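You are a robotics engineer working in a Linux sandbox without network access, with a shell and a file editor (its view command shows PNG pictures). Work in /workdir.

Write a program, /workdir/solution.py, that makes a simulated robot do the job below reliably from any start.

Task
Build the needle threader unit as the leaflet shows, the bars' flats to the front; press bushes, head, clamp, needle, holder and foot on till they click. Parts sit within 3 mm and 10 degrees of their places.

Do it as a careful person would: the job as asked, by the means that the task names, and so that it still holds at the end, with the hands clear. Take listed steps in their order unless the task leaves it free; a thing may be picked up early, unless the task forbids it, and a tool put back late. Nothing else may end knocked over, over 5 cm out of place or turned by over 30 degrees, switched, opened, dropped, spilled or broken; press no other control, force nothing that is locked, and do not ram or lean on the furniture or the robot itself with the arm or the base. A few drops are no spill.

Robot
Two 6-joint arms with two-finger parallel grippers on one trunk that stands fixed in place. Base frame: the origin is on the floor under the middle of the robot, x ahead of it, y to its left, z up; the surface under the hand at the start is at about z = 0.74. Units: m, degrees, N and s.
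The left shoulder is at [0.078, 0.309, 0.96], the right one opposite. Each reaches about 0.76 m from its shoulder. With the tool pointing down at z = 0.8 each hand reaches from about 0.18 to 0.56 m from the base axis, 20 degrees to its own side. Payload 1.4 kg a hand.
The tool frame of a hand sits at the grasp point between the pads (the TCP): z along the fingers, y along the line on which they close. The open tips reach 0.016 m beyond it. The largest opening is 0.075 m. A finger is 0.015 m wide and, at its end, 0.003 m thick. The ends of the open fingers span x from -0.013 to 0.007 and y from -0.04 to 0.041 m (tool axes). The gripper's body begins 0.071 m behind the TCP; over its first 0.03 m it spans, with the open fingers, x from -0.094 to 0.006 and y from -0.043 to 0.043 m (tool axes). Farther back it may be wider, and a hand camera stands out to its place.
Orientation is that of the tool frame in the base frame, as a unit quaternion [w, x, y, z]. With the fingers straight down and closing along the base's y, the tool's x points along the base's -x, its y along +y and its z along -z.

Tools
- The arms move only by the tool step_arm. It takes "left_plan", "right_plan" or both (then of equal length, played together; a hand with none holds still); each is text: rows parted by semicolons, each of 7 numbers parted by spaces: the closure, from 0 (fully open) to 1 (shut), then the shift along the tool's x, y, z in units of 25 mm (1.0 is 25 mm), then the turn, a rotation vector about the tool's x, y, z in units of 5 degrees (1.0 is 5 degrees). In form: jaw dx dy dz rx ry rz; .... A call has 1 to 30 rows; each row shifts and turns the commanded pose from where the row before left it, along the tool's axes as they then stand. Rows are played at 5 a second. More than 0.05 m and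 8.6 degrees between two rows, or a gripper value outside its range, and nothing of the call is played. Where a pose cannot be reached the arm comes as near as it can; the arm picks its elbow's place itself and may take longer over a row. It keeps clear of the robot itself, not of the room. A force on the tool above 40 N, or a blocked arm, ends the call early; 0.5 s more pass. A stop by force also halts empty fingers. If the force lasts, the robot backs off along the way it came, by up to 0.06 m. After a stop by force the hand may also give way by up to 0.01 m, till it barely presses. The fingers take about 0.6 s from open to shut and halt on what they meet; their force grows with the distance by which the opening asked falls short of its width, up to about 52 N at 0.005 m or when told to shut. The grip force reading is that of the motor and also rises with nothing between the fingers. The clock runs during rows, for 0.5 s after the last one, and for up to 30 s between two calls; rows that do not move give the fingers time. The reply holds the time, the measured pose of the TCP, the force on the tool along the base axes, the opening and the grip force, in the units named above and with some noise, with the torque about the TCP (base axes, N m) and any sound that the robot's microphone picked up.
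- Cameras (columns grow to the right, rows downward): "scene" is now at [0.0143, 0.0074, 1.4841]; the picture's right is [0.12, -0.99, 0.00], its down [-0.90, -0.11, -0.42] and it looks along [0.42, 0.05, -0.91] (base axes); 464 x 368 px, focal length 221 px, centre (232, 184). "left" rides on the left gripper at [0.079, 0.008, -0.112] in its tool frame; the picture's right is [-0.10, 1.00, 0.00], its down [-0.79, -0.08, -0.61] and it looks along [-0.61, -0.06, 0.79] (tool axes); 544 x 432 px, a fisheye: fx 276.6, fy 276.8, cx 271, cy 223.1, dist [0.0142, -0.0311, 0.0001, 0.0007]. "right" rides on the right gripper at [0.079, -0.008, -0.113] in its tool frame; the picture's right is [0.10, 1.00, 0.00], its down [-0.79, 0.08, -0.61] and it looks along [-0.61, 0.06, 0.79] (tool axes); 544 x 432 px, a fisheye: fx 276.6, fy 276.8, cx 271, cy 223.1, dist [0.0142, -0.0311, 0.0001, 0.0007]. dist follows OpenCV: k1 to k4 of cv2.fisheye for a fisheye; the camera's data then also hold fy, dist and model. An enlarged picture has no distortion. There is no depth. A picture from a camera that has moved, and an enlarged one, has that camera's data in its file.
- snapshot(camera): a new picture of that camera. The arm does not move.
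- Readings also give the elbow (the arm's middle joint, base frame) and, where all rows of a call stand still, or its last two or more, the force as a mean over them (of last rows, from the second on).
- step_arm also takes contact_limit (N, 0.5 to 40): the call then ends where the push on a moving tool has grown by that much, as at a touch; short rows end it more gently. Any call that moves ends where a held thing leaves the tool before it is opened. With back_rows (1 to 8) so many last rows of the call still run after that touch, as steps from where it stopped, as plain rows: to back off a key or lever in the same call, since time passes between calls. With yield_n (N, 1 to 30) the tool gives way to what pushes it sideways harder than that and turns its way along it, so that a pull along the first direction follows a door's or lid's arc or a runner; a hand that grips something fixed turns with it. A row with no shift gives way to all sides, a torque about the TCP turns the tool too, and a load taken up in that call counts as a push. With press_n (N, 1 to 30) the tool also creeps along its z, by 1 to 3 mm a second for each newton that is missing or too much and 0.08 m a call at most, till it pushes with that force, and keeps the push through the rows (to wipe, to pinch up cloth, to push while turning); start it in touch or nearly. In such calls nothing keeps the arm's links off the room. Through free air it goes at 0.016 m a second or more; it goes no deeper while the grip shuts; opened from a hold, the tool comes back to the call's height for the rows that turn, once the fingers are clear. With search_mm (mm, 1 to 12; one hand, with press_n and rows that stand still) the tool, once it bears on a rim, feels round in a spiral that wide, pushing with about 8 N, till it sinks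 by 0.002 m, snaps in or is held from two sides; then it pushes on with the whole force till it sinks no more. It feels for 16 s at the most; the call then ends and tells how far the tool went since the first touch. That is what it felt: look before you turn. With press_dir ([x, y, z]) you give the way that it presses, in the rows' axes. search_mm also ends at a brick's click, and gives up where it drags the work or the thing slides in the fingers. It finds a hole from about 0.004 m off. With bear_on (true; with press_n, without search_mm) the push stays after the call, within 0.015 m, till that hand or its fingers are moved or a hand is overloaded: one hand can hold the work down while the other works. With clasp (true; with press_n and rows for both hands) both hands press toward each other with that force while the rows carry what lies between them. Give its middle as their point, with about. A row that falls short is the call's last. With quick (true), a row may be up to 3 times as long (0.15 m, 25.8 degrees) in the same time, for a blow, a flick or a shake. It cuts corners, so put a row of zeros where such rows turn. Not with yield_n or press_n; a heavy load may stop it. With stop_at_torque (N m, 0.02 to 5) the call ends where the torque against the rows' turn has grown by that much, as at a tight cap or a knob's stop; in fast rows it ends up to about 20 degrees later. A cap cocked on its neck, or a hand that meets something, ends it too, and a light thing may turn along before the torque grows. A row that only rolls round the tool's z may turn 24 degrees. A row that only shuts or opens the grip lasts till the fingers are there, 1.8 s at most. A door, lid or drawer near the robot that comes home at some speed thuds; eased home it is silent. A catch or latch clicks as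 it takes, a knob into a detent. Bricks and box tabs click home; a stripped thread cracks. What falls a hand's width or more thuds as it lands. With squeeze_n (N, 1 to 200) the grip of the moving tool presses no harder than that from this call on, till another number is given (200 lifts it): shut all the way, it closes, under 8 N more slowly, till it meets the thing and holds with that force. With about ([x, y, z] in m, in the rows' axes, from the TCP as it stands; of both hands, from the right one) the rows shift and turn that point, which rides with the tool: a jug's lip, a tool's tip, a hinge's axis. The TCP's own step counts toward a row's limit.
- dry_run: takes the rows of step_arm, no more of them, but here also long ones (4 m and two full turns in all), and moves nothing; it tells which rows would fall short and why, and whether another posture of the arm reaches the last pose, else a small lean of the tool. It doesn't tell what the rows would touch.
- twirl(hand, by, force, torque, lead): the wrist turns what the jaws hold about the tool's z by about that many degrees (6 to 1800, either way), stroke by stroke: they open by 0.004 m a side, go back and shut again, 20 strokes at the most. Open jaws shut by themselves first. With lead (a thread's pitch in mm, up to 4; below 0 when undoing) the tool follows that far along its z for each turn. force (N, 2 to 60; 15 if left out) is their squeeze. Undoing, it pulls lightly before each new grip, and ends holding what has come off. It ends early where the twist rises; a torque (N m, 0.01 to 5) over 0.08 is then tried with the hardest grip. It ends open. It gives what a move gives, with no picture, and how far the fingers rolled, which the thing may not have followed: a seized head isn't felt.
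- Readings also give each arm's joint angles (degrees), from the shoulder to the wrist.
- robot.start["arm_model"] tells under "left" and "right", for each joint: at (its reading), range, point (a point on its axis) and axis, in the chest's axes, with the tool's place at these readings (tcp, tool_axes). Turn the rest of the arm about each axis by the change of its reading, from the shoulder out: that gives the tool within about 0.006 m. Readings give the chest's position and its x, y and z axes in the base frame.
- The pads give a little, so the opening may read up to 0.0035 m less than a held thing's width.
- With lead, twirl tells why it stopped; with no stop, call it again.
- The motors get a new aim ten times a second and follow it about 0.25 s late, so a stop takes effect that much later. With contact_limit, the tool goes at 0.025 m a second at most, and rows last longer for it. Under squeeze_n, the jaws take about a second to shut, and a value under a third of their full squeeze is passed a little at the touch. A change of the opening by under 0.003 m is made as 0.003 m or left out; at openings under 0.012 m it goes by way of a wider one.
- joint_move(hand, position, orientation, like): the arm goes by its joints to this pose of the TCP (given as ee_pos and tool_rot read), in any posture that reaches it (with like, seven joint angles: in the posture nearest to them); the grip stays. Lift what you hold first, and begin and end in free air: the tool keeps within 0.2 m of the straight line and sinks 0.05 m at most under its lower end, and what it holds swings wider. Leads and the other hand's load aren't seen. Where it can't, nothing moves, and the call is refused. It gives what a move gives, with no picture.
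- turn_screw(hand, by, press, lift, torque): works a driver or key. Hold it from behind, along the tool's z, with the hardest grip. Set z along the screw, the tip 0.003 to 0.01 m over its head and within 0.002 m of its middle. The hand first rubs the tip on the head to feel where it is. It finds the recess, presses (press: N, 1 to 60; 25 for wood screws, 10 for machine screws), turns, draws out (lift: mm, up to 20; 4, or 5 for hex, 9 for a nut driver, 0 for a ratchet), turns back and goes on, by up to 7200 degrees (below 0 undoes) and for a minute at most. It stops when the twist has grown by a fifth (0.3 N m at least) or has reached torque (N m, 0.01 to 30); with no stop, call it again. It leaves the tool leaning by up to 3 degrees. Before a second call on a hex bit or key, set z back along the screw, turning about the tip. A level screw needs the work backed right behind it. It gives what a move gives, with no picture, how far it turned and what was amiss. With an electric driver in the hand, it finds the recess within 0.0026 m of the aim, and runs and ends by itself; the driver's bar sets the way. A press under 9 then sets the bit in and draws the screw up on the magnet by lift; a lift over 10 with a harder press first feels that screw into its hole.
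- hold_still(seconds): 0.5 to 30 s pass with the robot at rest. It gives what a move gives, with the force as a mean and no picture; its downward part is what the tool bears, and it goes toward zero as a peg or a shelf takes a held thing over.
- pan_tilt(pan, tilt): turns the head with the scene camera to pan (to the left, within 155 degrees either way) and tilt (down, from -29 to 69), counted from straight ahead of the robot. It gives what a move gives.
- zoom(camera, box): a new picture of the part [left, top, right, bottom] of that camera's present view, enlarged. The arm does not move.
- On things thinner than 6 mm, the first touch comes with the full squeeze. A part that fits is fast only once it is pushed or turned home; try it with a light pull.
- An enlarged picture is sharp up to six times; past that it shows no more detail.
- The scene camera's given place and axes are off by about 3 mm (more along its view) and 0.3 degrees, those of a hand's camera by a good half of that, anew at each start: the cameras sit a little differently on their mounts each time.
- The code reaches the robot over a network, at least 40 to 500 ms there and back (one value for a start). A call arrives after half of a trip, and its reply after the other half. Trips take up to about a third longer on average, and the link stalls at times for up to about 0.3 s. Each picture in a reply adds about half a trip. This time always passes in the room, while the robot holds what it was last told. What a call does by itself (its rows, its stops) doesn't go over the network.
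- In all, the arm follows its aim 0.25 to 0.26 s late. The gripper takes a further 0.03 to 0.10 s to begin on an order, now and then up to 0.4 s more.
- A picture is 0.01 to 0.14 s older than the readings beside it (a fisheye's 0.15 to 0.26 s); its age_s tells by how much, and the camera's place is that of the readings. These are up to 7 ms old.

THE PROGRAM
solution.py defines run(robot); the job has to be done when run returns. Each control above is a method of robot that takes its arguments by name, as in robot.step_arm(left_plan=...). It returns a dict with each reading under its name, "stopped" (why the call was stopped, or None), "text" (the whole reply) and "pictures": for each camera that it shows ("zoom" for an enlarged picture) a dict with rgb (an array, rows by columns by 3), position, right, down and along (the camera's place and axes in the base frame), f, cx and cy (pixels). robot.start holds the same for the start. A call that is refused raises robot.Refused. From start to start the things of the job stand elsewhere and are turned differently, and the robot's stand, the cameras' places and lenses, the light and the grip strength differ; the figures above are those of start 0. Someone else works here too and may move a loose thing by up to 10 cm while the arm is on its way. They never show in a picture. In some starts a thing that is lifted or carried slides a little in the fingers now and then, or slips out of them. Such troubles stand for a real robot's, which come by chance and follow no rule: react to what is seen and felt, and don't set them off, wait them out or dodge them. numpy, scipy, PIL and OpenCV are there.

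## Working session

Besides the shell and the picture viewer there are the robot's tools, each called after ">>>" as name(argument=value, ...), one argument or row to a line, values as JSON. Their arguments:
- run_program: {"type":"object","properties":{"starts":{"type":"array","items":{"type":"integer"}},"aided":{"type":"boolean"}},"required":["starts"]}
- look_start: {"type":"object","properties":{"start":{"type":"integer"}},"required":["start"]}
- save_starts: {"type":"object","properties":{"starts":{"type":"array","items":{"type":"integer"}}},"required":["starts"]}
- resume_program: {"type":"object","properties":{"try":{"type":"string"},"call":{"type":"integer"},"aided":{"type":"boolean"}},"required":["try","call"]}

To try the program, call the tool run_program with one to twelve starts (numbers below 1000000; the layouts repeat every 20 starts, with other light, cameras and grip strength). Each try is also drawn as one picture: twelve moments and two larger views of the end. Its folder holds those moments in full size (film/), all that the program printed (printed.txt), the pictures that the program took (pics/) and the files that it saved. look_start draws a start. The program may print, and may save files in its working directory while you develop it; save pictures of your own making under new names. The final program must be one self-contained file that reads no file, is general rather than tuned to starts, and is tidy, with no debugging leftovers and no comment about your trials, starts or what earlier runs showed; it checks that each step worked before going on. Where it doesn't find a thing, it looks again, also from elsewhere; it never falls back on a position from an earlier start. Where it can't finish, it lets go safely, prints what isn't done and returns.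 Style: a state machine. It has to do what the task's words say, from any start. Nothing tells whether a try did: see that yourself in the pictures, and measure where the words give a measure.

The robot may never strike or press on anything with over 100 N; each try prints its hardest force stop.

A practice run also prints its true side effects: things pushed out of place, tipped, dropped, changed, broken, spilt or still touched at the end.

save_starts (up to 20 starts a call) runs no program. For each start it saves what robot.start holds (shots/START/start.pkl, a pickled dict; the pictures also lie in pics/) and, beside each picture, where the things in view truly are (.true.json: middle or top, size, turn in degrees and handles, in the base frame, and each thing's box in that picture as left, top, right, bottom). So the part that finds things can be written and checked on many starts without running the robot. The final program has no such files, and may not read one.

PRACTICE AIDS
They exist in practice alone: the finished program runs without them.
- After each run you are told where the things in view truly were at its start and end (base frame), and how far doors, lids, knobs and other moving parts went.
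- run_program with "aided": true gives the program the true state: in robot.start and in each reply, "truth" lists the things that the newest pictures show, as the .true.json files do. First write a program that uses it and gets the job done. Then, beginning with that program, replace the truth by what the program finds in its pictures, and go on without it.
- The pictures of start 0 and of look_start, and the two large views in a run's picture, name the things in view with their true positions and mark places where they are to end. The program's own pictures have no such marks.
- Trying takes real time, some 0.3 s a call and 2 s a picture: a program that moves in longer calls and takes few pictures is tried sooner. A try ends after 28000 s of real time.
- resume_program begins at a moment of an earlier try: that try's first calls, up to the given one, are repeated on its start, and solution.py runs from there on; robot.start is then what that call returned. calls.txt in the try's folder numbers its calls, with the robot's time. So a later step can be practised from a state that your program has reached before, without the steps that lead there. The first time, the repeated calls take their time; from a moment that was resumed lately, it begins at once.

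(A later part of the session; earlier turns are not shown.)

```bash
cd /workdir; cat src/s3_model.py src/s4_vision.py
```

```text
# ---------------------------------------------------------------- the kit (mm; x to the rear, y to the left, z up)

TABLE = -13.0
BOARD_HEIGHT = 753.0


def make_shapes():
    return dict(
        mat=Shape(box(-174, 120, -306, 296, -3, 0.2)),
        room=Shape(box(-500, 500, -900, 900, -40, TABLE), box(-178, 124, -310, 300, TABLE, -3), beam(215, -40, 20, 335, -40, 280, 560, 30)),
        frame=Shape(box(-55, 55, -75, 75, 0.2, 14, 6, 0, 1),
                    box(-21, 34, -32, 42, 14.2, 26, 4, 0, 0.5), box(-21, 34, -32, 42, 26, 35, 4, 0, 0.5),
                    box(31, 42, -32, 42, 14.2, 96, 1, 0, 0.8), box(12, 31, 36, 42, 35, 86.5, 0.5),
                    box(-21, 40, -32, 42, 86.5, 96, 4, 0, 0.8), rod(-8, 32, 4, 96, 130, 0, 0.8),
                    hole(-2, -12, 11.8, 96, 1, 12), hole(17, -12, 11.8, 96, 1, 12), hole(-8, 16, 5.5, 96, 1, 12),
                    hole(-2, -12, 7.75, 35, 1.1, 12, 2.7), hole(17, -12, 7.75, 35, 1.1, 12, 2.7), hole(-8, 16, 5.5, 35, 1, 12, 1.95),
                    rod(24, 12, 6.8, 96, 96.7), rod(24, 34, 6.8, 96, 96.7)),
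        stands=Shape(rod(0, -135, 11, 0.2, 8.2), rod(0, -200, 13, 0.2, 8.2), rod(0, -265, 11, 0.2, 8.2), rod(70, 200, 10.5, 0.2, 8.2), rod(0, 225, 9, 0.2, 8.2),
                     rod(-60, -135, 11, 0.2, 8.2), rod(-60, -200, 13, 0.2, 8.2), rod(-60, -265, 13, 0.2, 8.2), rod(-60, 135, 9.2, 0.2, 8.2),
                     rod(0, 135, 9.2, 0.2, 8.2), rod(0, 151, 9, 0.2, 8.2), box(-4, 4, 161, 169, 0.2, 8.2), box(-64, -56, 143, 149, 0.2, 9),
                     box(57, 83, 122, 148, 0.2, 24.2, 3, 0, 0.9), box(57, 83, -148, -122, 0.2, 24.2, 3, 0, 0.9), box(57, 83, -213, -187, 0.2, 24.2, 3, 0, 0.9),
                     box(-129, -111, -144, -126, 0.2, 8.2, 3, 0, 0.8),
                     box(-133, -107, 122, 148, 0.2, 12.2, 3, 0, 0.8), hole(-120, 135, 12.5, 12.2, 0.9, 12),
                     box(-133, -107, 172, 198, 0.2, 12.2, 3, 0, 0.8), hole(-120, 185, 12.5, 12.2, 0.9, 12)),
        bush=Shape(rod(0, 0, 11.1, 0, 9, 0.6), rod(0, 0, 16, 9, 17, 0.4, 0.4), hole(0, 0, 7.35, 17, 1.25)),
        shaft=Shape(rod(0, 0, 4.8, 0, 109, 0.5, 0.3, 12, 1.6), rod(0, 0, 3.5, 109, 117.6, 0, 0.5, 12, 1.1)),
        needle_bar=Shape(rod(0, 0, 7, 0, 122, 0.6, 0.4, 12, 2.4), rod(0, 0, 5.2, 122, 130.5, 0, 0.6, 12, 1.7)),
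        presser_bar=Shape(rod(0, 0, 7, 0, 156, 0.6, 0.4, 12, 2.4), rod(0, 0, 5.2, 156, 164.5, 0, 0.6, 12, 1.7)),
        oil_ring=Shape(rod(0, 0, 14, 0, 7, 0.6, 0.7), hole(0, 0, 7.5, 7, 0.8)),
        presser_collar=Shape(rod(0, 0, 14, 0, 8, 0.4, 0.4), hole(0, 0, 7.4, 8, 0.8)),
        stop_collar=Shape(rod(0, 0, 11, 0, 8, 0.4, 0.4), hole(0, 0, 5.2, 8, 0.8)),
        presser_spring=Shape(coil(11.3, 1.2, 0.6, 33.4, 9.5, 0.5)),
        return_spring=Shape(coil(8.85, 0.9, 0.5, 21.5, 7.5, 0.5)),
        lever=Shape(box(-6.3, 6.3, -6.5, 21.5, 0, 8, 6, 0.4, 0.5), box(-6, 6, 20.5, 36, 0, 9.8, 1.3, 1, 1), hole(0, 0, 5.55, 8, 0.6, 12), hole(0, 16, 5, 8, 0.6, 12)),
        head=Shape(rod(0, 0, 8.8, 0, 11.9, 0.3, 0.3), box(-3.4, 2.9, 3.6, 15, 0.9, 12, 0.8, 0.7, 0.7), box(-1.3, 1.4, -13.2, -4, 1.4, 8.2),
                   beam(-0.6, -12, 4.6, 12.8, -19.8, 4.6, 2.6, 6.4), box(7.5, 13.4, -22.4, -17.7, 8, 11.8), box(-4.4, -2.6, -12.3, -7.1, 5, 10.8)),
        clamp=Shape(box(-5, 5, -6.5, 6.5, 0, 9, 1.3, 0.3, 0.3), box(-5, 5, -6.5, 6.5, 9, 17.9, 1.3, 0, 0.3), hole(0, 0, 2.4, 17.9, 1.6, 8),
                    pin(0, 12.9, 4, -13.4, -6.5), pin(0, 12.9, 7.1, -18.5, -13.4)),
        needle=Shape(rod(0, 0, 2, 0, 12.7, 0.2, 0.3), rod(0, 0, 1, 12.7, 37.7, 0, 0.4)),
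        holder=Shape(box(-6, 6, -6, 6, 0, 9, 1, 0.4, 0), box(-12.9, 5.9, -6, 6, 9, 14, 0.7, 0.4, 0.5), rod(-7.5, 0, 6, 14, 19.5, 0, 0.6, 12, 2),
                     box(5.8, 9.5, -2, 2, 4, 13, 0.5, 0.4, 0.4)),
        foot=Shape(box(-5.5, 5.5, -5.9, 5.9, 0, 7, 1), box(-6.7, 10.7, -7.8, 7.8, 7, 8.7), box(-15.9, -6.6, 2.5, 7.8, 7, 8.7), box(-15.9, -6.6, -7.8, -2.5, 7, 8.7),
                   beam(-15.5, 5.15, 8, -21.1, 5.15, 4.8, 5.2, 2), beam(-15.5, -5.15, 8, -21.1, -5.15, 4.8, 5.2, 2)),
    )


class Part(Body):
    """A part of the unit and how it is handled.

    home and seat: where its origin, the foot of its axis, is on the board and in the frame
    onto: what carries it; entry: the height of its origin when the two first meet
    grip: where the fingers' lowest corner goes; width: what they then hold
    yaws: the directions from which it may be gripped, or None for a round part
    lift: the rise that frees it from its stand; press: whether it goes home with a click
    """

    def __init__(self, name, home, seat, onto, entry, grip, width, yaws=None, lift=18, press=False):
        super().__init__(name, pose(home or (0, 0, 0)))
        self.home, self.seat, self.onto, self.entry = home, pose(seat), onto, entry
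        self.grip, self.width, self.yaws, self.lift, self.press = np.array(grip, float), width, yaws, lift, press
        self.known, self.done = home is not None, False


def make_parts():
    """The parts in the leaflet's order."""
    bar, square, across = range(-32, 33, 8), (0,), (-90, 90)
    return [
        Part('rear bush', None, (17, -12, 87), 'frame', 96, (0, 0, 10.6), 16, press=True),
        Part('front bush', None, (-2, -12, 87), 'frame', 96, (0, 0, 10.6), 16, press=True),
        Part('presser bar', (70, -200, 0.2), (17, -12, 26), 'frame', 104, (0, 0, 90), 7, bar, lift=34),
        Part('needle bar', (70, -135, 0.2), (-2, -12, 26), 'frame', 104, (0, 0, 86), 7, bar, lift=34),
        Part('shaft', (70, 135, 0.2), (-8, 16, 26), 'frame', 96, (0, 0, 92), 4.8, bar, lift=34),
        Part('presser spring', (0, -200, 8.2), (17, -12, 104), 'presser bar', 190.5, (0, 0, 16), 12.5, lift=30),
        Part('return spring', (70, 200, 8.2), (-8, 16, 96), 'shaft', 143.5, (0, 0, 8), 9.8, lift=25),
        Part('oil ring', (0, -135, 8.2), (-2, -12, 104), 'needle bar', 156.5, (0, 0, 1.3), 14),
        Part('lever', (0, 135, 8.2), (-8, 16, 118), 'shaft', 143.5, (0, 14.75, -1), 42.5, square),
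        Part('presser collar', (0, -265, 8.2), (17, -12, 138), 'presser bar', 190.5, (0, 0, 1.3), 14),
        Part('stop collar', (0, 225, 8.2), (-8, 16, 126), 'shaft', 143.5, (0, 0, 1.6), 11),
        Part('head', (-60, 135, 8.2), (-8, 16, 135), 'shaft', 143.5, (0, 0, 2), 8.8, across, press=True),
        Part('clamp', (-60, -135, 8.2), (-2, -12, 148), 'needle bar', 156.5, (0, -6, 6), 25, square, press=True),
        Part('needle', (-120, -135, 0.2), (-2, -12, 157), 'clamp', 166, (0, 0, 11), 2, (*bar, *across), press=True),
        Part('holder', (-60, -200, 8.2), (17, -12, 182), 'presser bar', 190.5, (0, 0, 2), 12, square, press=True),
        Part('foot', (-60, -265, 8.2), (9.5, -12, 196), 'holder', 201.5, (0, 0, 1.6), 15.6, square, press=True),
    ]


# ---------------------------------------------------------------- pictures and edge fitting

def camera_pose(picture):
    axes = np.column_stack([picture['right'], picture['down'], picture['along']])
    return pose(np.array(picture['position']) * 1000, Rotation.from_matrix(axes).as_matrix())


class View:
    """One picture, tied to the body of the camera that took it."""

    BINS = 12

    def __init__(self, picture, camera, offset=None):
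        self.camera, self.offset = camera, np.eye(4) if offset is None else offset
        self.rgb = np.asarray(picture['rgb'])
        self.image = self.rgb.astype(np.float32)
        self.size = np.array(self.rgb.shape[1::-1])
        self.focal = np.array([picture['f'], picture.get('fy', picture['f'])])
        self.centre = np.array([picture['cx'], picture['cy']])
        self.dist = picture.get('dist')
        self.spacing = 3.0 if self.focal[0] < 400 else 6.0
        self.maps = {}

    def world(self):
        return self.camera.world() @ self.offset

    def project(self, points):
        local = carry(inverse(self.world()), points)
        if self.dist is None:
            return self.centre + self.focal * local[..., :2] / np.maximum(local[..., 2:], 1e-3)
        off_axis = np.linalg.norm(local[..., :2], axis=-1, keepdims=True) + 1e-9
        angle = np.minimum(np.arctan2(off_axis, local[..., 2:]), 1.35)
        bent = angle * np.polyval(np.r_[self.dist[::-1], 1], angle ** 2)
        return self.centre + self.focal * local[..., :2] * bent / off_axis

    def rays(self, pixels):
        plane = (np.asarray(pixels, float) - self.centre) / self.focal
        if self.dist is not None:
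            plane = cv2.fisheye.undistortPoints(plane.reshape(-1, 1, 2), np.eye(3), np.array(self.dist)).reshape(plane.shape)
        return unit(np.concatenate([plane, np.ones_like(plane[..., :1])], axis=-1)) @ self.world()[:3, :3].T

    def on_level(self, pixels, height):
        eye, rays = self.world()[:3, 3], self.rays(pixels)
        return eye + rays * (height - eye[2]) / np.minimum(rays[..., 2:], -1e-3)

    def contains(self, pixels, margin=4):
        inside = np.all((pixels > margin) & (pixels < self.size - margin), axis=-1)
        if self.dist is not None:
            inside &= np.linalg.norm((pixels - self.centre) / self.focal, axis=-1) < 1.0
        return inside

    def takes_in(self, body):
        """Whether some of the body may be in the picture."""
        points = carry(body.world(), body.shape.dots[::5])
        return np.any(self.contains(self.project(points), -60) & ((points - self.world()[:3, 3]) @ self.world()[:3, 2] > 0))

    def box_round(self, places, width, shape=1.0):
        """A box for an enlargement: at least so wide, round the places, and shape times as high as wide."""
        pixels = np.clip(self.project(np.reshape(places, (-1, 3))), 0, self.size)
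        size = min(max(width, np.ptp(pixels, axis=0).max() + 0.6 * width), self.size.min()) * np.array([1, shape])
        corner = np.clip((pixels.min(0) + pixels.max(0) - size) / 2, 0, self.size - size).astype(int)
        return [int(v) for v in (*corner, *(corner + size))]

    def outline(self, body):
        """Evenly spaced points on those edges of the body that face the camera."""
        shape, T = body.shape, body.world()
        eye = carry(inverse(T), self.world()[:3, 3])
        start, span = shape.edges[:, :3], shape.edges[:, 3:6]
        sight = eye - start
        first, second = (np.einsum('ij,ij->i', sight, shape.edges[:, k:k + 3]) > 0 for k in (6, 9))
        which = np.flatnonzero((first != second) | (first & shape.crease) | (shape.edges[:, 13] != 0))
        ends = self.project(carry(T, np.stack([start[which], start[which] + span[which]])))
        lengths = np.linalg.norm(ends[1] - ends[0], axis=1) * self.contains(ends, -30).all(0)
        total = np.cumsum(lengths)
        marks = np.arange(self.spacing / 2, lengths.sum(), self.spacing)
        index = np.searchsorted(total, marks)
        fraction, which = 1 - (total[index] - marks) / lengths[index], which[index]
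        points = start[which] + span[which] * fraction[:, None]
        points += unit(np.cross(span[which], sight[which])) * shape.edges[which, 13:]
        rim = first[which] != second[which]
        return dict(points=carry(T, points), along=unit(span[which]) @ T[:3, :3].T, sunk=shape.edges[which, 12],
                    weight=body.weight * np.where(rim, 1.0, 0.6), piece=which, fraction=fraction)

    def samples(self, bodies, obstacles):
        """The visible edge points of the bodies; 'owner' tells whose each is."""
        parts = [self.outline(body) for body in bodies]
        found = {key: np.concatenate([p[key] for p in parts]) for key in parts[0]}
        found['owner'] = np.repeat(np.arange(len(bodies)), [len(p['sunk']) for p in parts])
        keep = self.contains(self.project(found['points']))
        origins = found['points'] + found['sunk'][:, None] * UP
        for other in obstacles:
            back = inverse(other.world())
            keep[keep] = ~other.shape.hides(carry(back, origins[keep]), carry(back, self.world()[:3, 3]))
        return {key: value[keep] for key, value in found.items()}

    def linearise(self, points, along, riders, free):
        """Pixels of the points, their edge normals, and how the pixels follow steps of the free bodies."""
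        pixels = self.project(points)
        rate = np.stack([self.project(points + 0.01 * e) - pixels for e in np.eye(3)], axis=2) / 0.01
        tangent = unit(np.einsum('nij,nj->ni', rate, along))
        columns = []
        for body, rides in zip(free, riders):
            T = body.world()
            sign = rides.astype(float) - self.camera.rides_on(body)
            spin = np.cross((points - T[:3, 3])[:, None], rate)
            columns.append(np.concatenate([rate @ T[:3, :3], spin @ T[:3, :3]], axis=2) * sign[:, None, None])
        return pixels, np.c_[-tangent[:, 1], tangent[:, 0]], np.concatenate(columns or [rate[..., :0]], axis=2)

    def edges_across(self, pixels, normals, reach):
        """Offsets and strengths (0 to 1) of the picture's edges along the normals through the pixels."""
        offsets = np.arange(-reach - 2, reach + 3, dtype=np.float32)
        tangents = np.c_[normals[:, 1], -normals[:, 0]]
        lines = []
        for side in np.array([-0.4, 0, 0.4]) * self.spacing:
            grid = ((pixels + side * tangents - 0.5)[:, None] + normals[:, None] * offsets[:, None]).astype(np.float32)
            lines.append(cv2.remap(self.image, grid, None, cv2.INTER_CUBIC, borderMode=cv2.BORDER_REPLICATE))
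        mean = sum(lines) / 3
        across = np.linalg.norm(mean[:, 2:] - mean[:, :-2], axis=2) / 2
        lengthwise = np.linalg.norm(lines[2] - lines[0], axis=2)[:, 2:-2] / (0.8 * self.spacing)
        before, middle, after = across[:, :-2], across[:, 1:-1], across[:, 2:]
        peak = (middle > before) & (middle >= after)
        shift = 0.5 * (before - after) / np.minimum(before - 2 * middle + after, -1e-6)
        clear = np.maximum(middle - 1.5 * lengthwise, 0) ** 2 * 121 / (mean[:, 2:-2].mean(2).clip(0) + 12)
        return offsets[2:-2] + np.clip(shift, -0.5, 0.5), peak * clear / (clear + 60)

    @staticmethod
    def bins(normals):
        return np.round(np.arctan2(normals[:, 1], normals[:, 0]) / np.pi * View.BINS).astype(int) % View.BINS

    def closeness(self, width):
        """For each direction, a map of how near an edge of that direction is, less what chance gives."""
        if 'edges' not in self.maps:
            dx, dy = (cv2.Scharr(22 * np.sqrt(self.image + 12), cv2.CV_32F, *order) / 32 for order in ((1, 0), (0, 1)))
            strongest = np.argmax(dx * dx + dy * dy, axis=2)[..., None]
            dx, dy = (np.take_along_axis(d, strongest, 2)[..., 0] for d in (dx, dy))
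            found = cv2.Canny((dx * 16).astype(np.int16), (dy * 16).astype(np.int16), 60, 100, L2gradient=True) > 0
            angle = np.arctan2(dy, dx) / np.pi * self.BINS
            self.maps['edges'] = [cv2.distanceTransform((~(found & (np.abs((angle - k + self.BINS / 2) % self.BINS - self.BINS / 2) < 1)))
                                                        .astype(np.uint8), cv2.DIST_L2, 3) for k in range(self.BINS)]
        if width not in self.maps:
            near = [np.maximum(1 - d / (2 * width), 0) for d in self.maps['edges']]
            window = (int(10 * width) | 1,) * 2
            self.maps[width] = np.stack([n - 0.7 * cv2.blur(n, window) for n in near])
        return self.maps[width]


class Fit:
    """Moves the free bodies, within their covariances, till the model's edges lie on the pictures' edges."""

    def __init__(self, views, bodies, obstacles, free):
        self.views, self.bodies, self.obstacles, self.free = views, bodies, obstacles, free
        self.priors = [body.local for body in free]
        self.resample()

    def resample(self):
        self.sets = []
        for view in self.views:
            found = view.samples(self.bodies, self.obstacles)
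            frames = np.array([inverse(body.world()) for body in self.bodies])[found['owner']]
            found['points'] = np.einsum('nij,nj->ni', frames[:, :3, :3], found['points']) + frames[:, :3, 3]
            found['along'] = np.einsum('nij,nj->ni', frames[:, :3, :3], found['along'])
            found['weight'] /= np.sqrt(1 + np.bincount(found['owner'])[found['owner']] / 60)
            if len(found['owner']):
                self.sets.append((view, found))

    def linearise(self, view, found):
        frames = np.array([body.world() for body in self.bodies])[found['owner']]
        points = np.einsum('nij,nj->ni', frames[:, :3, :3], found['points']) + frames[:, :3, 3]
        along = np.einsum('nij,nj->ni', frames[:, :3, :3], found['along'])
        riders = [np.array([body.rides_on(f) for body in self.bodies])[found['owner']] for f in self.free]
        return view.linearise(points, along, riders, self.free)

    def prior(self):
        """The free bodies' offsets from their priors, and the inverse of their joint covariance."""
        information = np.zeros((6 * len(self.free),) * 2)
        for k, body in enumerate(self.free):
            information[6 * k:6 * k + 6, 6 * k:6 * k + 6] = np.linalg.inv(body.cov)
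        return np.concatenate([step_between(p, body.local) for p, body in zip(self.priors, self.free)]), information

    def move(self, step):
        for k, body in enumerate(self.free):
            body.local = stepped(body.local, step[6 * k:6 * k + 6])

    def solve(self, loose=()):
        """Searches as widely as the covariances call for, then refines; the loose bodies are freed for that last part."""
        cov = block_diag(*(body.cov for body in self.free))
        blur = max([0] + [np.sqrt(np.percentile(np.einsum('nij,jk,nik->n', rates, cov, rates), 80))
                          for rates in (self.linearise(view, found)[2] for view, found in self.sets)])
        if blur > 2:
            self.search([width for width in (24, 12, 6) if width < 0.9 * blur] + [3])
        self.free, self.priors = self.free + list(loose), self.priors + [body.local for body in loose]
        self.refine([4, 3, 2, 1.5, 1, 1] if loose else [3, 2, 1.5, 1, 1])

    def search(self, widths, count=1500):
        """A coarse-to-fine random search of the whole prior, for poses that are many pixels off."""
        random = np.random.default_rng(0)
        offset, information = self.prior()
        terms, stiffness = [], 0
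        for view, found in self.sets:
            pixels, normals, rates = self.linearise(view, found)
            pick = random.permutation(len(pixels))[:400]
            bins = View.bins(normals[pick])
            terms.append((view, pixels[pick].astype(np.float32), rates[pick].astype(np.float32), bins, found['weight'][pick]))
            across = np.einsum('ni,nij->nj', normals, rates)
            stiffness = stiffness + across.T @ across / len(across) / len(self.sets)
        if not terms:
            return
        steps = random.multivariate_normal(-offset, np.linalg.inv(information), 2 * count)
        for width in np.repeat(widths, 2):
            score = -0.25 * np.einsum('ni,ij,nj->n', steps + offset, information, steps + offset)
            for view, pixels, rates, bins, weight in terms:
                u, v = (np.clip(pixels[:, k] + steps.astype(np.float32) @ rates[:, k].T, 0, view.size[k] - 1).astype(int) for k in (0, 1))
                score += view.closeness(width)[bins, v, u] @ weight * 100 / (weight.sum() + 30)
            best = steps[np.argsort(-score)[:count // 25]]
            jitter = np.linalg.inv(4 * information + 8 * stiffness / width ** 2)
            steps = np.r_[best, np.repeat(best, 24, axis=0) + random.multivariate_normal(0 * offset, jitter, 24 * len(best))]
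        self.move(steps[0])
        self.resample()

    def refine(self, widths):
        """Gauss-Newton with soft matches that narrow from width to width."""
        for width in widths:
            offset, information = self.prior()
            terms = []
            for view, found in self.sets:
                pixels, normals, rates = self.linearise(view, found)
                terms.append((np.einsum('ni,nij->nj', normals, rates), found['weight'],
                              *view.edges_across(pixels, normals, int(3 * width + 1))))
            step, total = 0 * offset, information
            for _ in range(4):
                total, pull = information.copy(), -information @ offset
                for rates, weight, places, strengths in terms:
                    match = strengths * np.exp(-0.5 * ((places - (rates @ step)[:, None]) / width) ** 2)
                    match *= (weight / (match.sum(1) + 0.15) / max(width, 1.0) ** 2)[:, None]
                    total += (rates.T * match.sum(1)) @ rates
                    pull += rates.T @ (match * places).sum(1)
                step = np.linalg.solve(total, pull)
            self.move(step)
        self.cov = np.linalg.inv(total)

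    def support(self, bodies):
        """The share of those bodies' visible edges that the pictures show, beyond chance, and their number."""
        hits, chance, count = 0.0, 0.0, 0
        for view, found in self.sets:
            mine = np.array([body in bodies for body in self.bodies])[found['owner']]
            if mine.any():
                pixels, normals, _ = self.linearise(view, found)
                places, strengths = view.edges_across(pixels[mine], normals[mine], 12)
                hits += np.minimum((strengths * (np.abs(places) < 1.25)).sum(1), 1).sum()
                chance += strengths.sum() / 10
                count += mine.sum()
        return (hits - chance) / max(count - chance, 1), count
```

```bash
cd /workdir; cat src/s5_hand.py
```

```text
# ---------------------------------------------------------------- the hands

OPENING = 75.0
STIFFNESS = np.array([80, 80, 80, 10, 10, 10]) * 1000.0         # N mm per radian
LAG = np.array([[0.5, 1.25, 0.8, 1.35, 1.2, 0.7], [0.45, 1.65, 1.65, 1.25, 1.2, 0.75]]) * DEG    # how far a sliding joint trails its aim, each way
TUG = np.array([[0.7, 1.8, 1.55, 1.75, 1.5, 1.15], [0.7, 2.3, 1.7, 1.8, 1.5, 1.1]]) * DEG        # the tug of one row that just breaks it loose
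SCATTER = np.array([0.08, 0.13, 0.13, 0.14, 0.1, 0.08]) * DEG     # how much the step that follows a tug varies
BACKLASH = np.array([0.1, 0, 0, 0, 0.06, 0.03]) * DEG
FLEX = 0.04                                                      # the share of a motor's pull that shows in its reading alone
FINGER_SECTIONS = ((15.5, -3.6, 6.2, 0, 3), (4.4, -15, 6.3, 0, 4.9), (-11.7, -32, 6.3, 0.4, 7.7), (-52, -75, 7, 2.7, 23.8), (-68, -88, 7, 2.7, 24))


def finger_shape(sign):
    rings = [[(x, sign * y, z) for x, y in ((back, inner), (front, inner), (front, outer), (back, outer))]
             for z, back, front, inner, outer in FINGER_SECTIONS]
    return Shape(Solid(rings[:3]), Solid(rings[2:]))


def palm_shape(side):
    """The gripper's body, the wrist and the camera on its stalk, all with some room to spare."""
    return Shape(box(-100, 12, -52, 52, -105, -66), box(-86, 2, -42, 42, -215, -105),
                 box(59, 99, 7 * side - 19, 7 * side + 19, -137, -97), beam(-10, 7 * side, -170, 79, 7 * side, -122, 24, 24))


class ArmErrors:
    """A Kalman filter for how the hand's true pose differs from the one that the motors report.

    Its state: joint offsets, joint sag, a twist of the tool, a shift of the base, and a
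    remainder that fades as the hand moves on.
    """

    REMAINDER = spread(1.2, 0.3)

    def __init__(self, side):
        self.side, self.state, self.last = side, np.zeros(30), None
        self.cov = block_diag(np.eye(6) * (1.5 * DEG) ** 2, np.eye(6) * (0.7 * DEG) ** 2, spread(6, 3), spread(4, 0.3), self.REMAINDER)

    def fade(self, T):
        step = np.full(6, np.inf) if self.last is None else step_between(self.last, T)
        return np.exp(-np.linalg.norm(step[:3]) / 400 - np.linalg.norm(step[3:]) / 1.5)

    def true_pose(self, q):
        offsets, sag, twist, base, remainder = self.state.reshape(5, 6)
        bent = forward(self.side, q + offsets + sag * jacobian(self.side, q)[2] / 400)
        return stepped(stepped(np.eye(4), base) @ bent, twist + remainder * self.fade(forward(self.side, q)))

    def joints_for(self, T):
        """The readings at which the hand truly has this pose, or None beyond its reach."""
        read = T
        for _ in range(3):
            q = joints(self.side, read)
            if q is None:
                return None
            read = read @ inverse(self.true_pose(q)) @ T
        return joints(self.side, read)

    def predict(self, q):
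        """Carries the filter to these readings; gives the covariance of the hand's pose."""
        T, J = forward(self.side, q), jacobian(self.side, q)
        fade, self.last = self.fade(T), T
        scale = np.r_[np.ones(24), np.full(6, fade)]
        self.state, self.cov = self.state * scale, self.cov * np.outer(scale, scale)
        back = block_diag(T[:3, :3].T, T[:3, :3].T)
        play = back @ J * (0.6 * BACKLASH + 0.025 * DEG)
        self.cov[24:, 24:] += (1 - fade ** 2) * self.REMAINDER + spread(0.15, 0.05) + play @ play.T
        base = np.block([[np.eye(3), np.cross(np.eye(3), T[:3, 3]).T], [np.zeros((3, 3)), np.eye(3)]])
        self.rates = np.c_[back @ J, back @ J * J[2] / 400, np.eye(6), back @ base, np.eye(6)]
        return self.rates @ self.cov @ self.rates.T

    def correct(self, q, seen, cov):
        """Takes in the pose and covariance that a fit made of the predicted ones."""
        before = self.rates @ self.cov @ self.rates.T
        gain = self.cov @ self.rates.T @ np.linalg.inv(before)
        for _ in range(3):
            self.state = self.state + gain @ step_between(self.true_pose(q), seen)
        self.cov = self.cov - gain @ (before - cov) @ gain.T


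class Interrupted(Exception):
    """A call to the robot ended before its last row."""


class Hand:
    """One arm, steered in joint angles, with its gripper and camera."""

    def __init__(self, robot, name):
        self.robot, self.name, self.side = robot, name, 1 if name == 'left' else -1
        self.errors = ArmErrors(self.side)
        self.tool = Body(name, np.eye(4), None, palm_shape(self.side))
        self.fingers = [Body('finger', np.eye(4), self.tool, finger_shape(sign)) for sign in (1, -1)]
        self.screens = self.fingers + [Body('palm', np.eye(4), self.tool, Shape(self.tool.shape.solids[0]))]
        self.rest = joints(self.side, pose((250, 520 * self.side, 1000), tool_axes(45 * self.side, 10)))
        self.lag, self.tug = LAG.copy(), TUG.copy()
        self.closure, self.heard, self.aim = 0.0, '', None
        self.take(robot.start)
        self.mount = inverse(forward(self.side, self.q)) @ camera_pose(robot.start['pictures'][name])
        self.camera = Body('camera', self.mount, self.tool)
        self.lens = View(robot.start['pictures'][name], self.camera)

    # readings

    def take(self, reply):
        w, x, y, z = reply[self.name + '_tool_rot']
        self.locate(pose(np.array(reply[self.name + '_ee_pos']) * 1000, Rotation.from_quat([x, y, z, w]).as_matrix()))
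        self.gap = reply[self.name + '_finger_gap'] * 1000
        self.heard += ''.join(re.findall('heard:.*', reply.get('text', '')))
        self.force = np.array(reply.get(self.name + '_mean force', reply[self.name + '_force']))
        self.fingers[0].local, self.fingers[1].local = pose((0, self.gap / 2, 0)), pose((0, -self.gap / 2, 0))

    def locate(self, read):
        """Takes in the pose that the motors report; with no aim known, the aim is taken to be there."""
        reading = joints(self.side, read)
        self.aim = reading if self.aim is None else self.aim
        pull = self.aim - reading
        self.q = reading - FLEX * pull - BACKLASH * np.clip(pull / (0.35 * LAG[0]), -1, 1)
        self.tool.local = self.errors.true_pose(self.q)
        self.misread = inverse(self.tool.local) @ read

    def clicked(self):
        """Whether the last sound of a push fit was that of going home."""
        return (['pop'] + re.findall('click|snap|pop', self.heard))[-1] != 'pop'

    def margin(self, T):
        """How far, in degrees, the joints stay from their stops when the hand has this pose."""
        return joint_margin(self.side, T @ self.misread)

    def view(self, box=None):
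        """A new picture, whole or enlarged."""
        if box is None:
            picture = self.robot.snapshot(camera=self.name)['pictures'][self.name]
        else:
            picture = self.robot.zoom(camera=self.name, box=box)['pictures']['zoom']
        self.locate(camera_pose(picture) @ inverse(self.mount))
        return View(picture, self.camera)

    def calibrate(self):
        """Finds how the camera sits on its mount from the outlines of the fingers."""
        self.camera.cov = spread([1.5, 1.5, 3], 0.17)
        for gap in (45, 14):
            self.open_to(gap)
            self.wait(0.5)
            fit = Fit([self.view([172, 160, 372, 360])], self.fingers, self.fingers, [self.camera])
            fit.solve()
            self.camera.cov = fit.cov + spread(0.1, 0.01)

    # calls

    def play(self, aims, **options):
        """Sends one row for each of the joint aims."""
        rows = []
        for aim in aims:
            aim = np.clip(aim, JOINT_RANGE[:, 0] + DEG, JOINT_RANGE[:, 1] - DEG)
            step = step_between(forward(self.side, self.aim), forward(self.side, aim))
            count = int(max(np.linalg.norm(step[:3]) / 40, np.linalg.norm(step[3:]) / (6.5 * DEG))) + 1
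            poses = [forward(self.side, q) for q in np.linspace(self.aim, aim, count + 1)]
            rows += [step_between(*pair) / np.repeat([25, 5 * DEG], 3) for pair in zip(poses, poses[1:])]
            self.aim = aim
        for first in range(0, len(rows), 30):
            plan = '; '.join(' '.join(f'{value:.5f}' for value in (self.closure, *row)) for row in rows[first:first + 30])
            reply = self.robot.step_arm(**{self.name + '_plan': plan}, **options)
            self.aim = None if reply['stopped'] else self.aim
            self.take(reply)
            if reply['stopped']:
                raise Interrupted(reply['stopped'])

    def wait(self, seconds):
        self.take(self.robot.hold_still(seconds=seconds))

    def jump(self, q):
        """Goes to these joint angles by the robot's own path, which also settles where its aim is."""
        T = forward(self.side, q)
        x, y, z, w = Rotation.from_matrix(T[:3, :3]).as_quat()
        reply = self.robot.joint_move(hand=self.name, position=list(T[:3, 3] / 1000), orientation=[w, x, y, z])
        self.aim = q
        self.take(reply)

    def open_to(self, gap):
        self.closure = float(np.clip(1 - gap / OPENING, 0, 1))
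        self.play([self.aim] * 3)

    def grip(self, force):
        self.closure = 1.0
        self.play([self.aim] * 7, squeeze_n=force)

    # motions

    def lead(self, change):
        """How far ahead the joints must aim to make this change."""
        return np.where(change > 0, self.lag[0], self.lag[1]) * np.clip(change / (0.3 * DEG), -1, 1)

    def leg(self, start, end, pace):
        """Aims that ease the joints from start to end, at about pace mm a row."""
        step = step_between(forward(self.side, start), forward(self.side, end))
        count = int(max(np.linalg.norm(step[:3]), 250 * np.abs(end - start).max()) / pace) + 2
        shares = np.linspace(0, 1, count + 1)
        lead = self.lead(end - start)
        return [start + 0.8 * lead] + [start + lead + (end - start) * (s + s * s * (3 - 2 * s)) / 2 for s in shares[1:]] + [end + lead]

    def learn(self, change, end):
        """Corrects the lags by how far short of its end a free motion stopped."""
        for row, sign in enumerate((1, -1)):
            self.lag[row] = np.clip(self.lag[row] + 0.45 * sign * (end - self.q) * (sign * change > 0.4 * DEG), 0.4 * LAG[row], 1.8 * LAG[row])

    def travel(self, path, pace=20):
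        """Follows the path and comes to rest at its end."""
        starts = [self.q] + path[:-1]
        aims = [aim for start, end in zip(starts, path) for aim in self.leg(start, end, pace)]
        self.play(aims + [aims[-1], path[-1] + 0.3 * (aims[-1] - path[-1])])
        self.learn(path[-1] - starts[-1], path[-1])

    def slide(self, goal, pace=5, free=True):
        """Goes to the goal in a straight line."""
        start = self.tool.local
        step = step_between(start, goal)
        count = int(max(np.linalg.norm(step[:3]), 200 * np.linalg.norm(step[3:])) / pace) + 2
        path = [self.errors.joints_for(stepped(start, step * share)) for share in np.linspace(0, 1, count + 1)]
        if any(q is None for q in path):
            raise Interrupted('out of reach')
        leads = self.lead(np.diff(path, axis=0) * count)
        aims = [path[0] + 0.8 * leads[0], *(path[1:] + leads)]
        self.play(aims + [aims[-1], aims[-1], path[-1] + 0.3 * leads[-1]])
        if free:
            self.learn(path[-1] - path[0], path[-1])

    def miss(self, goal, point):
        """What the hand lacks of the goal at a point (tool axes), and how each joint moves it there."""
        T, J = self.tool.local, jacobian(self.side, self.q)
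        J[:3] += np.cross(J[3:].T, T[:3, :3] @ point).T
        return np.r_[carry(goal, point) - carry(T, point), T[:3, :3] @ step_between(T, goal)[3:]], J

    def jerk(self, change):
        """The offsets of the aims, for one row, that shift the joints by this little."""
        return np.sign(change) * np.where(change > 0, *self.tug) + change / 0.85

    def nudge(self, change):
        """Shifts the joints a little by a short tug, and learns from the outcome how hard to tug."""
        base = self.q
        self.play([base + self.jerk(change), base + change, base + change])
        short = (change - self.q + base) * np.sign(change)
        more = np.where(short > 0.75 * np.abs(change), 0.3 * DEG + 0.5 * short, 0.6 * short)
        self.tug = np.clip(self.tug + np.array([change > 0, change < 0]) * more, 0.5 * TUG, 2 * TUG)

    def settle(self, goal, point, slack, twist=2.5):
        """Nudges a point of the hand to where the goal has it; gives how far it was off, counted in slacks.

        The columns of slack span the error that may stay; twist is the turn about the vertical that may stay, in degrees.
        """
        scale = block_diag(np.linalg.inv(slack), np.diag(1 / (np.array([1.4, 1.4, twist]) * DEG)))
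        first = np.linalg.norm(scale @ self.miss(goal, point)[0])
        for attempt in range(14):
            wanted, rates = (scale @ term for term in self.miss(goal, point))
            choices = []
            for subset in range(1, 64):
                used = rates * (subset >> np.arange(6) & 1)
                change = np.linalg.lstsq(used, wanted, rcond=None)[0]
                noise = np.linalg.norm(used, axis=0) * (SCATTER + 0.1 * np.abs(change))
                choices.append((np.sum((used @ change - wanted) ** 2) + 0.5 * noise @ noise, change * (np.abs(change) > 0.05 * DEG)))
            left, change = min(choices, key=lambda choice: choice[0])
            if wanted @ wanted < max(1 + attempt / 10, left + 0.2) or not change.any():
                break
            self.nudge(change * min(0.9, 1.5 * DEG / np.abs(change).max()))
        return first

    def wiggle(self, radius):
        """Stirs the fingertips round a small square with the wrist, while the aims' push goes on."""
        base = self.aim
        steps = [self.jerk(np.eye(6)[joint] * sign * radius / lever) for sign in (1, -1, 0.3) for joint, lever in ((3, 240), (4, 180))]
        self.play([aim for step in steps for aim in (base + step, base)] + [base])

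    def pushing(self, point, force):
        """The offsets of the joints' aims that make a point of the hand push straight down."""
        return -force * self.miss(self.tool.local, point)[1][2] / STIFFNESS
```

```bash
cd /workdir; cat src/s6_bench.py src/s7_plan.py
```

```text
# ---------------------------------------------------------------- the bench: where things are, and finding them

def resting_poses(part):
    """The poses in which the part can lie on a level surface at height zero."""
    hulls = [ConvexHull(solid.points) for solid in part.shape.solids if solid.planes is not None or isinstance(solid, Wire)]
    centre = np.average([h.points.mean(0) for h in hulls], axis=0, weights=[h.volume for h in hulls])
    planes = ConvexHull(part.shape.points).equations
    heights = -(planes[:, :3] @ centre + planes[:, 3])
    downs = []
    for k in np.argsort(heights):
        down = planes[k, :3]
        stable = (planes[:, :3] @ (centre + heights[k] * down) + planes[:, 3]).max() < 0.05
        if stable and all(abs(down[2] - d[2]) > 0.25 if part.yaws is None else down @ d < 0.95 for d in downs):
            downs.append(down)
    poses = []
    for down in downs:
        axis = np.cross(down, -UP)
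        axes = turn((unit(axis) if np.linalg.norm(axis) > 1e-3 else np.eye(3)[1]) * np.arccos(np.clip(-down[2], -1, 1)))
        poses.append(pose(-axes @ centre * [1, 1, 0] - UP * (part.shape.points @ axes[2]).min(), axes))
    return poses


def upright(T):
    """The pose with its lean taken out."""
    axis = np.cross(T[:3, 2], UP)
    return pose(T[:3, 3], turn(unit(axis) * np.arccos(np.clip(T[2, 2], -1, 1))) @ T[:3, :3])


class Bench:
    """The board with its stands, the frame and the parts."""

    def __init__(self, robot):
        self.robot = robot
        shapes = make_shapes()
        self.board = Body('board', np.eye(4), None, shapes['mat'], weight=0.3)
        self.stands, self.frame, self.room = (Body(name, np.eye(4), self.board, shapes[name]) for name in ('stands', 'frame', 'room'))
        self.plate = Body('plate', np.eye(4), None, Shape(box(-120, 163, -420, 420, 835, 869)))
        self.parts = make_parts()
        for part in self.parts:
            part.parent, part.shape = self.board, shapes['bush' if 'bush' in part.name else part.name.replace(' ', '_')]
        self.named = {body.name: body for body in self.parts + [self.frame]}
        self.frame.seat = np.eye(4)
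        self.rods = [self.named[name] for name in ('presser bar', 'needle bar', 'shaft')]

    def things(self, but=None):
        return [self.board, self.stands, self.frame] + [part for part in self.parts if part.known and part is not but]

    def obstacles(self, but=None):
        return self.things(but)[1:] + [self.room, self.plate]

    def seat_place(self, part, height=0.0):
        """Where the part's origin is when it is so high over its seat, as its carrier now stands."""
        carrier = self.named[part.onto]
        return carry(carrier.world() @ inverse(carrier.seat), part.seat[:3, 3] + height * UP)

    def floor(self, place):
        """The height of the board or the table under a point."""
        x, y, _ = carry(inverse(self.board.local), place)
        return self.board.local[2, 3] + (0.2 if -178 < x < 124 and -310 < y < 300 else TABLE)

    # the head's camera

    def view(self, camera=None, box=None):
        if box is None:
            picture = self.robot.snapshot(camera='scene')['pictures']['scene']
        else:
            picture = self.robot.zoom(camera='scene', box=box)['pictures']['zoom']
        return View(picture, camera or Body('head', camera_pose(picture)))

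    def face(self, place):
        self.robot.pan_tilt(pan=np.arctan2(place[1], place[0]) / DEG, tilt=min(np.arctan2(730, np.hypot(*place[:2])) / DEG, 68))

    def close_up(self, whole, place, width):
        return self.view(whole.camera, whole.box_round(place, width, 0.79))

    def guess_board(self, view):
        """A rough pose of the board from the green patch that is most like it."""
        red, green, blue = cv2.GaussianBlur(view.image, (0, 0), 1).transpose(2, 0, 1)
        guesses = []
        for limit in np.linspace(-0.04, 0.1, 8):
            count, labels, stats, _ = cv2.connectedComponentsWithStats(((green - red > limit * (green + red)) & (green > 1.1 * blue)).astype(np.uint8))
            for k in np.flatnonzero(stats[1:, cv2.CC_STAT_AREA] > 1500) + 1:
                points = view.on_level(np.argwhere(labels == k)[:, ::-1] + 0.5, BOARD_HEIGHT)[:, :2].astype(np.float32)
                yaw = ((cv2.minAreaRect(points)[2] + 45) % 90 - 45) * DEG
                (near, right), (far, left) = np.percentile(points @ about(2, yaw)[:2, :2], [0.2, 99.8], axis=0)
                misfit = abs(left - right - 598) + max(far - near - 290, 0.3 * (290 - far + near))
                guesses.append((misfit, pose(about(2, yaw) @ [far - 118, (left + right) / 2 + 5, BOARD_HEIGHT], about(2, yaw))))
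        return min(guesses, key=lambda guess: guess[0], default=(np.inf, None))

    def find_board(self):
        for pan, tilt in ((0, 60), (25, 58), (-25, 58), (0, 45)):
            self.robot.pan_tilt(pan=pan, tilt=tilt)
            whole = self.view()
            misfit, guess = self.guess_board(whole)
            if misfit < 80:
                self.board.local, self.board.cov = guess, spread([12, 12, 2], [0.2, 0.2, 2])
                fit = Fit([self.close_up(whole, guess[:3, 3], 170)], self.things(), self.things() + [self.plate], [self.board])
                fit.search([8, 4, 2])
                fit.refine([2, 1.5, 1, 1])
                if fit.support([self.stands, self.frame])[0] > 0.2:
                    self.board.local = upright(self.board.local)
                    return True
        return False

    # loose parts

    def strangers(self, view, others):
        """Pixels at which something lies that the model does not explain, the most marked first."""
        smooth = cv2.GaussianBlur(view.rgb, (0, 0), 0.8)
        change = np.log(smooth + 15.0) - np.log(cv2.medianBlur(smooth, 2 * int(view.focal[0] / 36) + 1) + 15.0)
        light = change.mean(2)
        mask = (np.maximum(np.abs(light) / 0.3, np.linalg.norm(change - light[..., None], axis=2) / 0.16) > 1).astype(np.uint8)
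        for body in others + self.things()[1:] + [self.plate]:
            for solid in body.shape.solids:
                outline = cv2.convexHull(view.project(carry(body.world(), solid.points)).clip(-3000, 3000).astype(np.int32))
                cv2.polylines(cv2.fillConvexPoly(mask, outline, 0), [outline], True, 0, 4)
        for solid in self.board.shape.solids[0], self.room.shape.solids[1]:
            for ring in solid.points.reshape(2, -1, 3):
                cv2.polylines(mask, [view.project(carry(self.board.local, ring)).astype(np.int32)], True, 0, 5)
        _, _, stats, centres = cv2.connectedComponentsWithStats(cv2.morphologyEx(mask, cv2.MORPH_CLOSE, np.ones((5, 5), np.uint8)))
        areas = stats[1:, cv2.CC_STAT_AREA] * (1000 / view.focal[0]) ** 2
        return [centres[k + 1] + 0.5 for k in np.argsort(-areas) if 20 < areas[k] < 2500]

    def match(self, part, view, place, radius, others):
        """Lays the part, within radius of the place, in the resting pose that fits the picture best; gives how well."""
        around = others + [body for body in self.things(part) if body is self.board or body.shape.reaches(body.world(), place, 110)]
        part.parent, part.cov = None, spread(1.5, 6)
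        grid = np.mgrid[-1:1:17j, -1:1:17j, 0:1].reshape(3, -1).T * radius
        width = max(round(np.ptp(view.project(place + grid[:2]), axis=0).max()), 2)
        trials = []
        for rest in resting_poses(part):
            for yaw in range(0, 1 if part.yaws is None and abs(rest[2, 2]) > 0.99 else 360, 15):
                part.local = pose((*place[:2], self.floor(place)), about(2, yaw * DEG)) @ rest
                found = view.samples([part], [part] + around)
                if len(found['owner']) > 8:
                    pixels, normals, _ = view.linearise(found['points'], found['along'], [], [])
                    shifts = view.project(place + grid) - view.project(place)
                    u, v = np.clip(pixels + shifts[:, None], 0, view.size - 1).astype(int).transpose(2, 0, 1)
                    scores = view.closeness(width)[View.bins(normals), v, u] @ found['weight'] / (found['weight'].sum() + 10)
                    trials.append((scores.max(), pose(grid[scores.argmax()]) @ part.local))
        results = [(0, part.local)]
        for _, part.local in sorted(trials, key=lambda trial: -trial[0])[:6]:
            part.cov = lying_spread(part.local, radius / 8, 6)
            fit = Fit([view], [part], [part] + around, [part])
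            fit.refine([width, width / 2 + 0.5, 1.5, 1])
            fit.resample()
            share, count = fit.support([part])
            results.append((share * count / (count + 15), part.local))
        quality, part.local = max(results, key=lambda result: result[0])
        return quality

    def scan(self, part, others):
        """Looks the board and the table round it over for a loose part; gives its likely poses with their quality."""
        self.face(self.board.local[:3, 3])
        whole = self.view()
        whole.camera.cov = spread(4, 0.4)
        views = [self.close_up(whole, carry(self.board.local, (x, y, 0)), 110) for x in (-110, 100) for y in (-235, 0, 235)]
        fit = Fit(views, self.things(part), self.things(part) + others + [self.plate], [whole.camera])
        fit.search([6, 3])
        fit.refine([2, 1.5, 1, 1])
        finds = []
        for view in views:
            for pixel in self.strangers(view, others)[:12]:
                place = view.on_level(pixel, self.floor(view.on_level(pixel, BOARD_HEIGHT)) + 7)
                x, y, _ = carry(inverse(self.board.local), place)
                if -260 < x < 200 and abs(y) < 400 and view.contains(pixel, 12) and ('bush' not in part.name or bronze(view, pixel)):
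                    finds.append((self.match(part, view, place, 8, others), part.local))
        finds.sort(key=lambda find: -find[0])
        return [find for k, find in enumerate(finds) if all(np.linalg.norm(find[1][:3, 3] - better[:3, 3]) > 22 for _, better in finds[:k])]


def lying_spread(T, shift, degrees):
    """The covariance, in its own axes, of a pose that is only free to slide and swivel on a level surface."""
    back = block_diag(T[:3, :3].T, T[:3, :3].T)
    return back @ spread([shift, shift, 0.3], [1.5, 1.5, degrees]) @ back.T


def bronze(view, pixel):
    red, green, blue = cv2.getRectSubPix(view.image, (15, 15), tuple(pixel)).transpose(2, 0, 1)
    return np.mean((red > 1.12 * green) & (green > 1.45 * blue)) > 0.25


# ---------------------------------------------------------------- planning grips and routes

PUSH = 27.0


def grip_pose(part, yaw, lean):
    """The tool's pose, in the part's axes, for a grip from that direction."""
    axes = tool_axes(yaw, lean)
    place = part.grip - axes @ [5.4 - 4.2 * max(0, 1 - lean / 30), 0, 15.5]
    place[2] = part.grip[2] - min(axes[2] @ [x, 0, 15.5] for x in (-3.6, 6.2))
    return pose(place, axes)


class Space:
    """The room that the things on the bench leave to a hand."""

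    def __init__(self, bodies):
        self.bodies = bodies
        self.frames = [inverse(body.world()) for body in self.bodies]

    def room(self, hand, T, opening, limit, held=None):
        """The least room round the hand at pose T; the palm is given some more than the fingers."""
        pieces = [(finger.shape, T @ pose((0, sign * opening / 2, 0)), 0) for finger, sign in zip(hand.fingers, (1, -1))]
        pieces += [(hand.tool.shape, T, 5)] + ([(held.shape, T @ held.local, 0)] if held else [])
        return min(body.shape.gap(shape, back @ place, limit + extra) - extra
                   for shape, place, extra in pieces for body, back in zip(self.bodies, self.frames))

    def hidden(self, eye, place):
        """The share of the surroundings of a place that is hidden from the eye."""
        points = place + np.c_[circle(0, 0, 8, 8), np.ones(8)]
        return np.any([body.shape.hides(carry(back, points), carry(back, eye)) for body, back in zip(self.bodies, self.frames)], axis=0).mean()

    def route(self, hand, goal, opening, held=None):
        """Joint angles to pass on a free way to the goal, or None."""
        ends = hand.tool.local, goal
        last = hand.errors.joints_for(goal)
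        if last is None:
            return None
        rooms = [min(self.room(hand, T, opening, 25, held) - 1.5, 16) for T in ends]

        def free(path):
            for start, end in zip([hand.q] + path, path):
                for q in np.linspace(start, end, int(np.abs(end - start).max() / (1.5 * DEG)) + 2)[1:]:
                    T = hand.errors.true_pose(q)
                    need = min(22, *(room + np.linalg.norm((T[:3, 3] - E[:3, 3]) * [0.2, 0.2, 0.04]) for room, E in zip(rooms, ends)))
                    if self.room(hand, T, opening, need + 1, held) < need:
                        return False
            return True

        def over(T, height, inward):
            place = T[:3, 3] + unit(np.r_[60 - T[0, 3], 300 * hand.side - T[1, 3], 0]) * inward
            for lean in (0, 12, 24, 36, -12, -24):
                via = pose((*place[:2], max(height, place[2])), turn(np.cross(unit(T[:3, 3] - [60, 300 * hand.side, 0]), UP) * lean * DEG) @ T[:3, :3])
                if hand.margin(via) > 3:
                    return [hand.errors.joints_for(via)]
            return []

        if free([last]):
            return [last]
        for height in np.arange(min(T[2, 3] for T in ends) + 35, 1150, 35):
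            for inward in (0, 60):
                first, second = (over(T, height, inward) if inward or height > T[2, 3] + 10 else [] for T in ends)
                for path in (first, second, first + second):
                    if path and free(path + [last]):
                        return path + [last]
        return None


class Station:
    """A grip on a part at one end of its journey, with what speaks against it."""

    def __init__(self, hand, part, place, grip, rise, pressed):
        self.hand, self.part, self.place, self.grip, self.rise = hand, part, place, grip, rise
        self.tool, self.cost, self.checked = place @ grip, np.inf, False
        self.opening = self.way_out = self.stand_off = None
        margin = min(hand.margin(T) for T in (self.tool, raised(self.tool, rise)))
        if margin > 3:
            q = hand.errors.joints_for(self.tool)
            strain = -PUSH * jacobian(hand.side, q)[2] / STIFFNESS * pressed
            if np.all((q + strain > JOINT_RANGE[:, 0] + 2 * DEG) & (q + strain < JOINT_RANGE[:, 1] - 2 * DEG)):
                self.cost = (4 * np.exp(-(margin - 3) / 7) + ((q[4] - np.pi / 2) / DEG / 50) ** 2 + (q[5] / DEG / 80) ** 2
                             + np.sum((strain[3:] / (12 * DEG)) ** 2) + np.linalg.norm(self.tool[:2, 3] - [60, 300 * hand.side]) / 400)

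    def backed(self, T, distance=None):
        return pose(self.way_out * (distance or self.stand_off)) @ T

    def slack(self):
        """The error with which the fingers may close: along them, across them and upward."""
        across = self.tool[:3, 1]
        return np.column_stack([1.2 * np.cross(across, UP), 0.7 * across, UP * np.clip(self.part.grip[2] / 8, 0.7, 2)])

    def find_way_out(self, space):
        """Chooses the fingers' opening and the shortest straight way that takes them clear of the part; gives its cost."""
        hand, whole = self.hand, Space(space.bodies + [Body('part', self.place, None, self.part.shape)])
        ways = [way for angle in (0, 25, -25, 50) for way in [self.tool[:3, :3] @ about(1, -angle * DEG) @ -UP] if way[2] > 0.15]
        for play in (14, 10, 7):
            self.opening = max(self.part.width + play, 13)
            if space.room(hand, self.tool, self.opening + 2, 1) < 0.6:
                continue
            for self.stand_off in (35, 50, 65, 80):
                for self.way_out in ways:
                    end = self.backed(self.tool)
                    if hand.margin(end) > 3 and whole.room(hand, end, self.opening, 13) > 12 and all(
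                            space.room(hand, self.backed(self.tool, d), self.opening + 2 + min(d / 10, 3), 4) > min(0.6 + d / 15, 3)
                            for d in np.arange(4, self.stand_off, 6)):
                        return (14 - play) / 3 + self.stand_off / 60
        return np.inf

    def check(self, space):
        """Adds what the neighbours have against it: the fingers' play and the camera's view."""
        self.checked, hand = True, self.hand
        heights = np.r_[np.arange(0, self.rise, 6), self.rise]
        if any(space.room(hand, raised(self.tool, h), self.part.width, 2) < 0.6 + min(h / 10, 1) for h in heights):
            self.cost = np.inf
        else:
            self.cost += self.find_way_out(space) + 4 * sum(space.hidden(carry(T, hand.mount[:3, 3]), carry(T @ inverse(self.grip), self.part.grip))
                                                            for T in (raised(self.tool, self.rise), self.tool))


def plan_transfer(bench, hands, part):
    """The best pair of stations for taking the part from where it is to its seat, or None."""
    space = Space(bench.obstacles(part))
    start, seat = part.world(), bench.frame.world() @ part.seat
    pairs = []
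    for hand in hands:
        for lean in (0, 4, 8, 12, 16, 20, 25, 30, 35, 40, 45, 50):
            picks, places = ([Station(hand, part, T, grip_pose(part, yaw, lean), rise, pressed) for yaw in part.yaws or range(-180, 180, 15)]
                             for T, rise, pressed in ((start, part.lift, False), (seat, part.entry - part.seat[2, 3] + 12, part.press)))
            combined = zip(picks, places) if part.yaws else ((a, b) for a in picks if a.cost < np.inf for b in places)
            pairs += [(((lean - 25) / 18) ** 2, a, b) for a, b in combined if a.cost + b.cost < np.inf]
    while pairs:
        extra, pick, place = min(pairs, key=lambda pair: pair[0] + pair[1].cost + pair[2].cost)
        if pick.checked and place.checked:
            return pick, place
        (place if pick.checked else pick).check(space)
        pairs = [pair for pair in pairs if pair[1].cost + pair[2].cost < np.inf]
    return None
```

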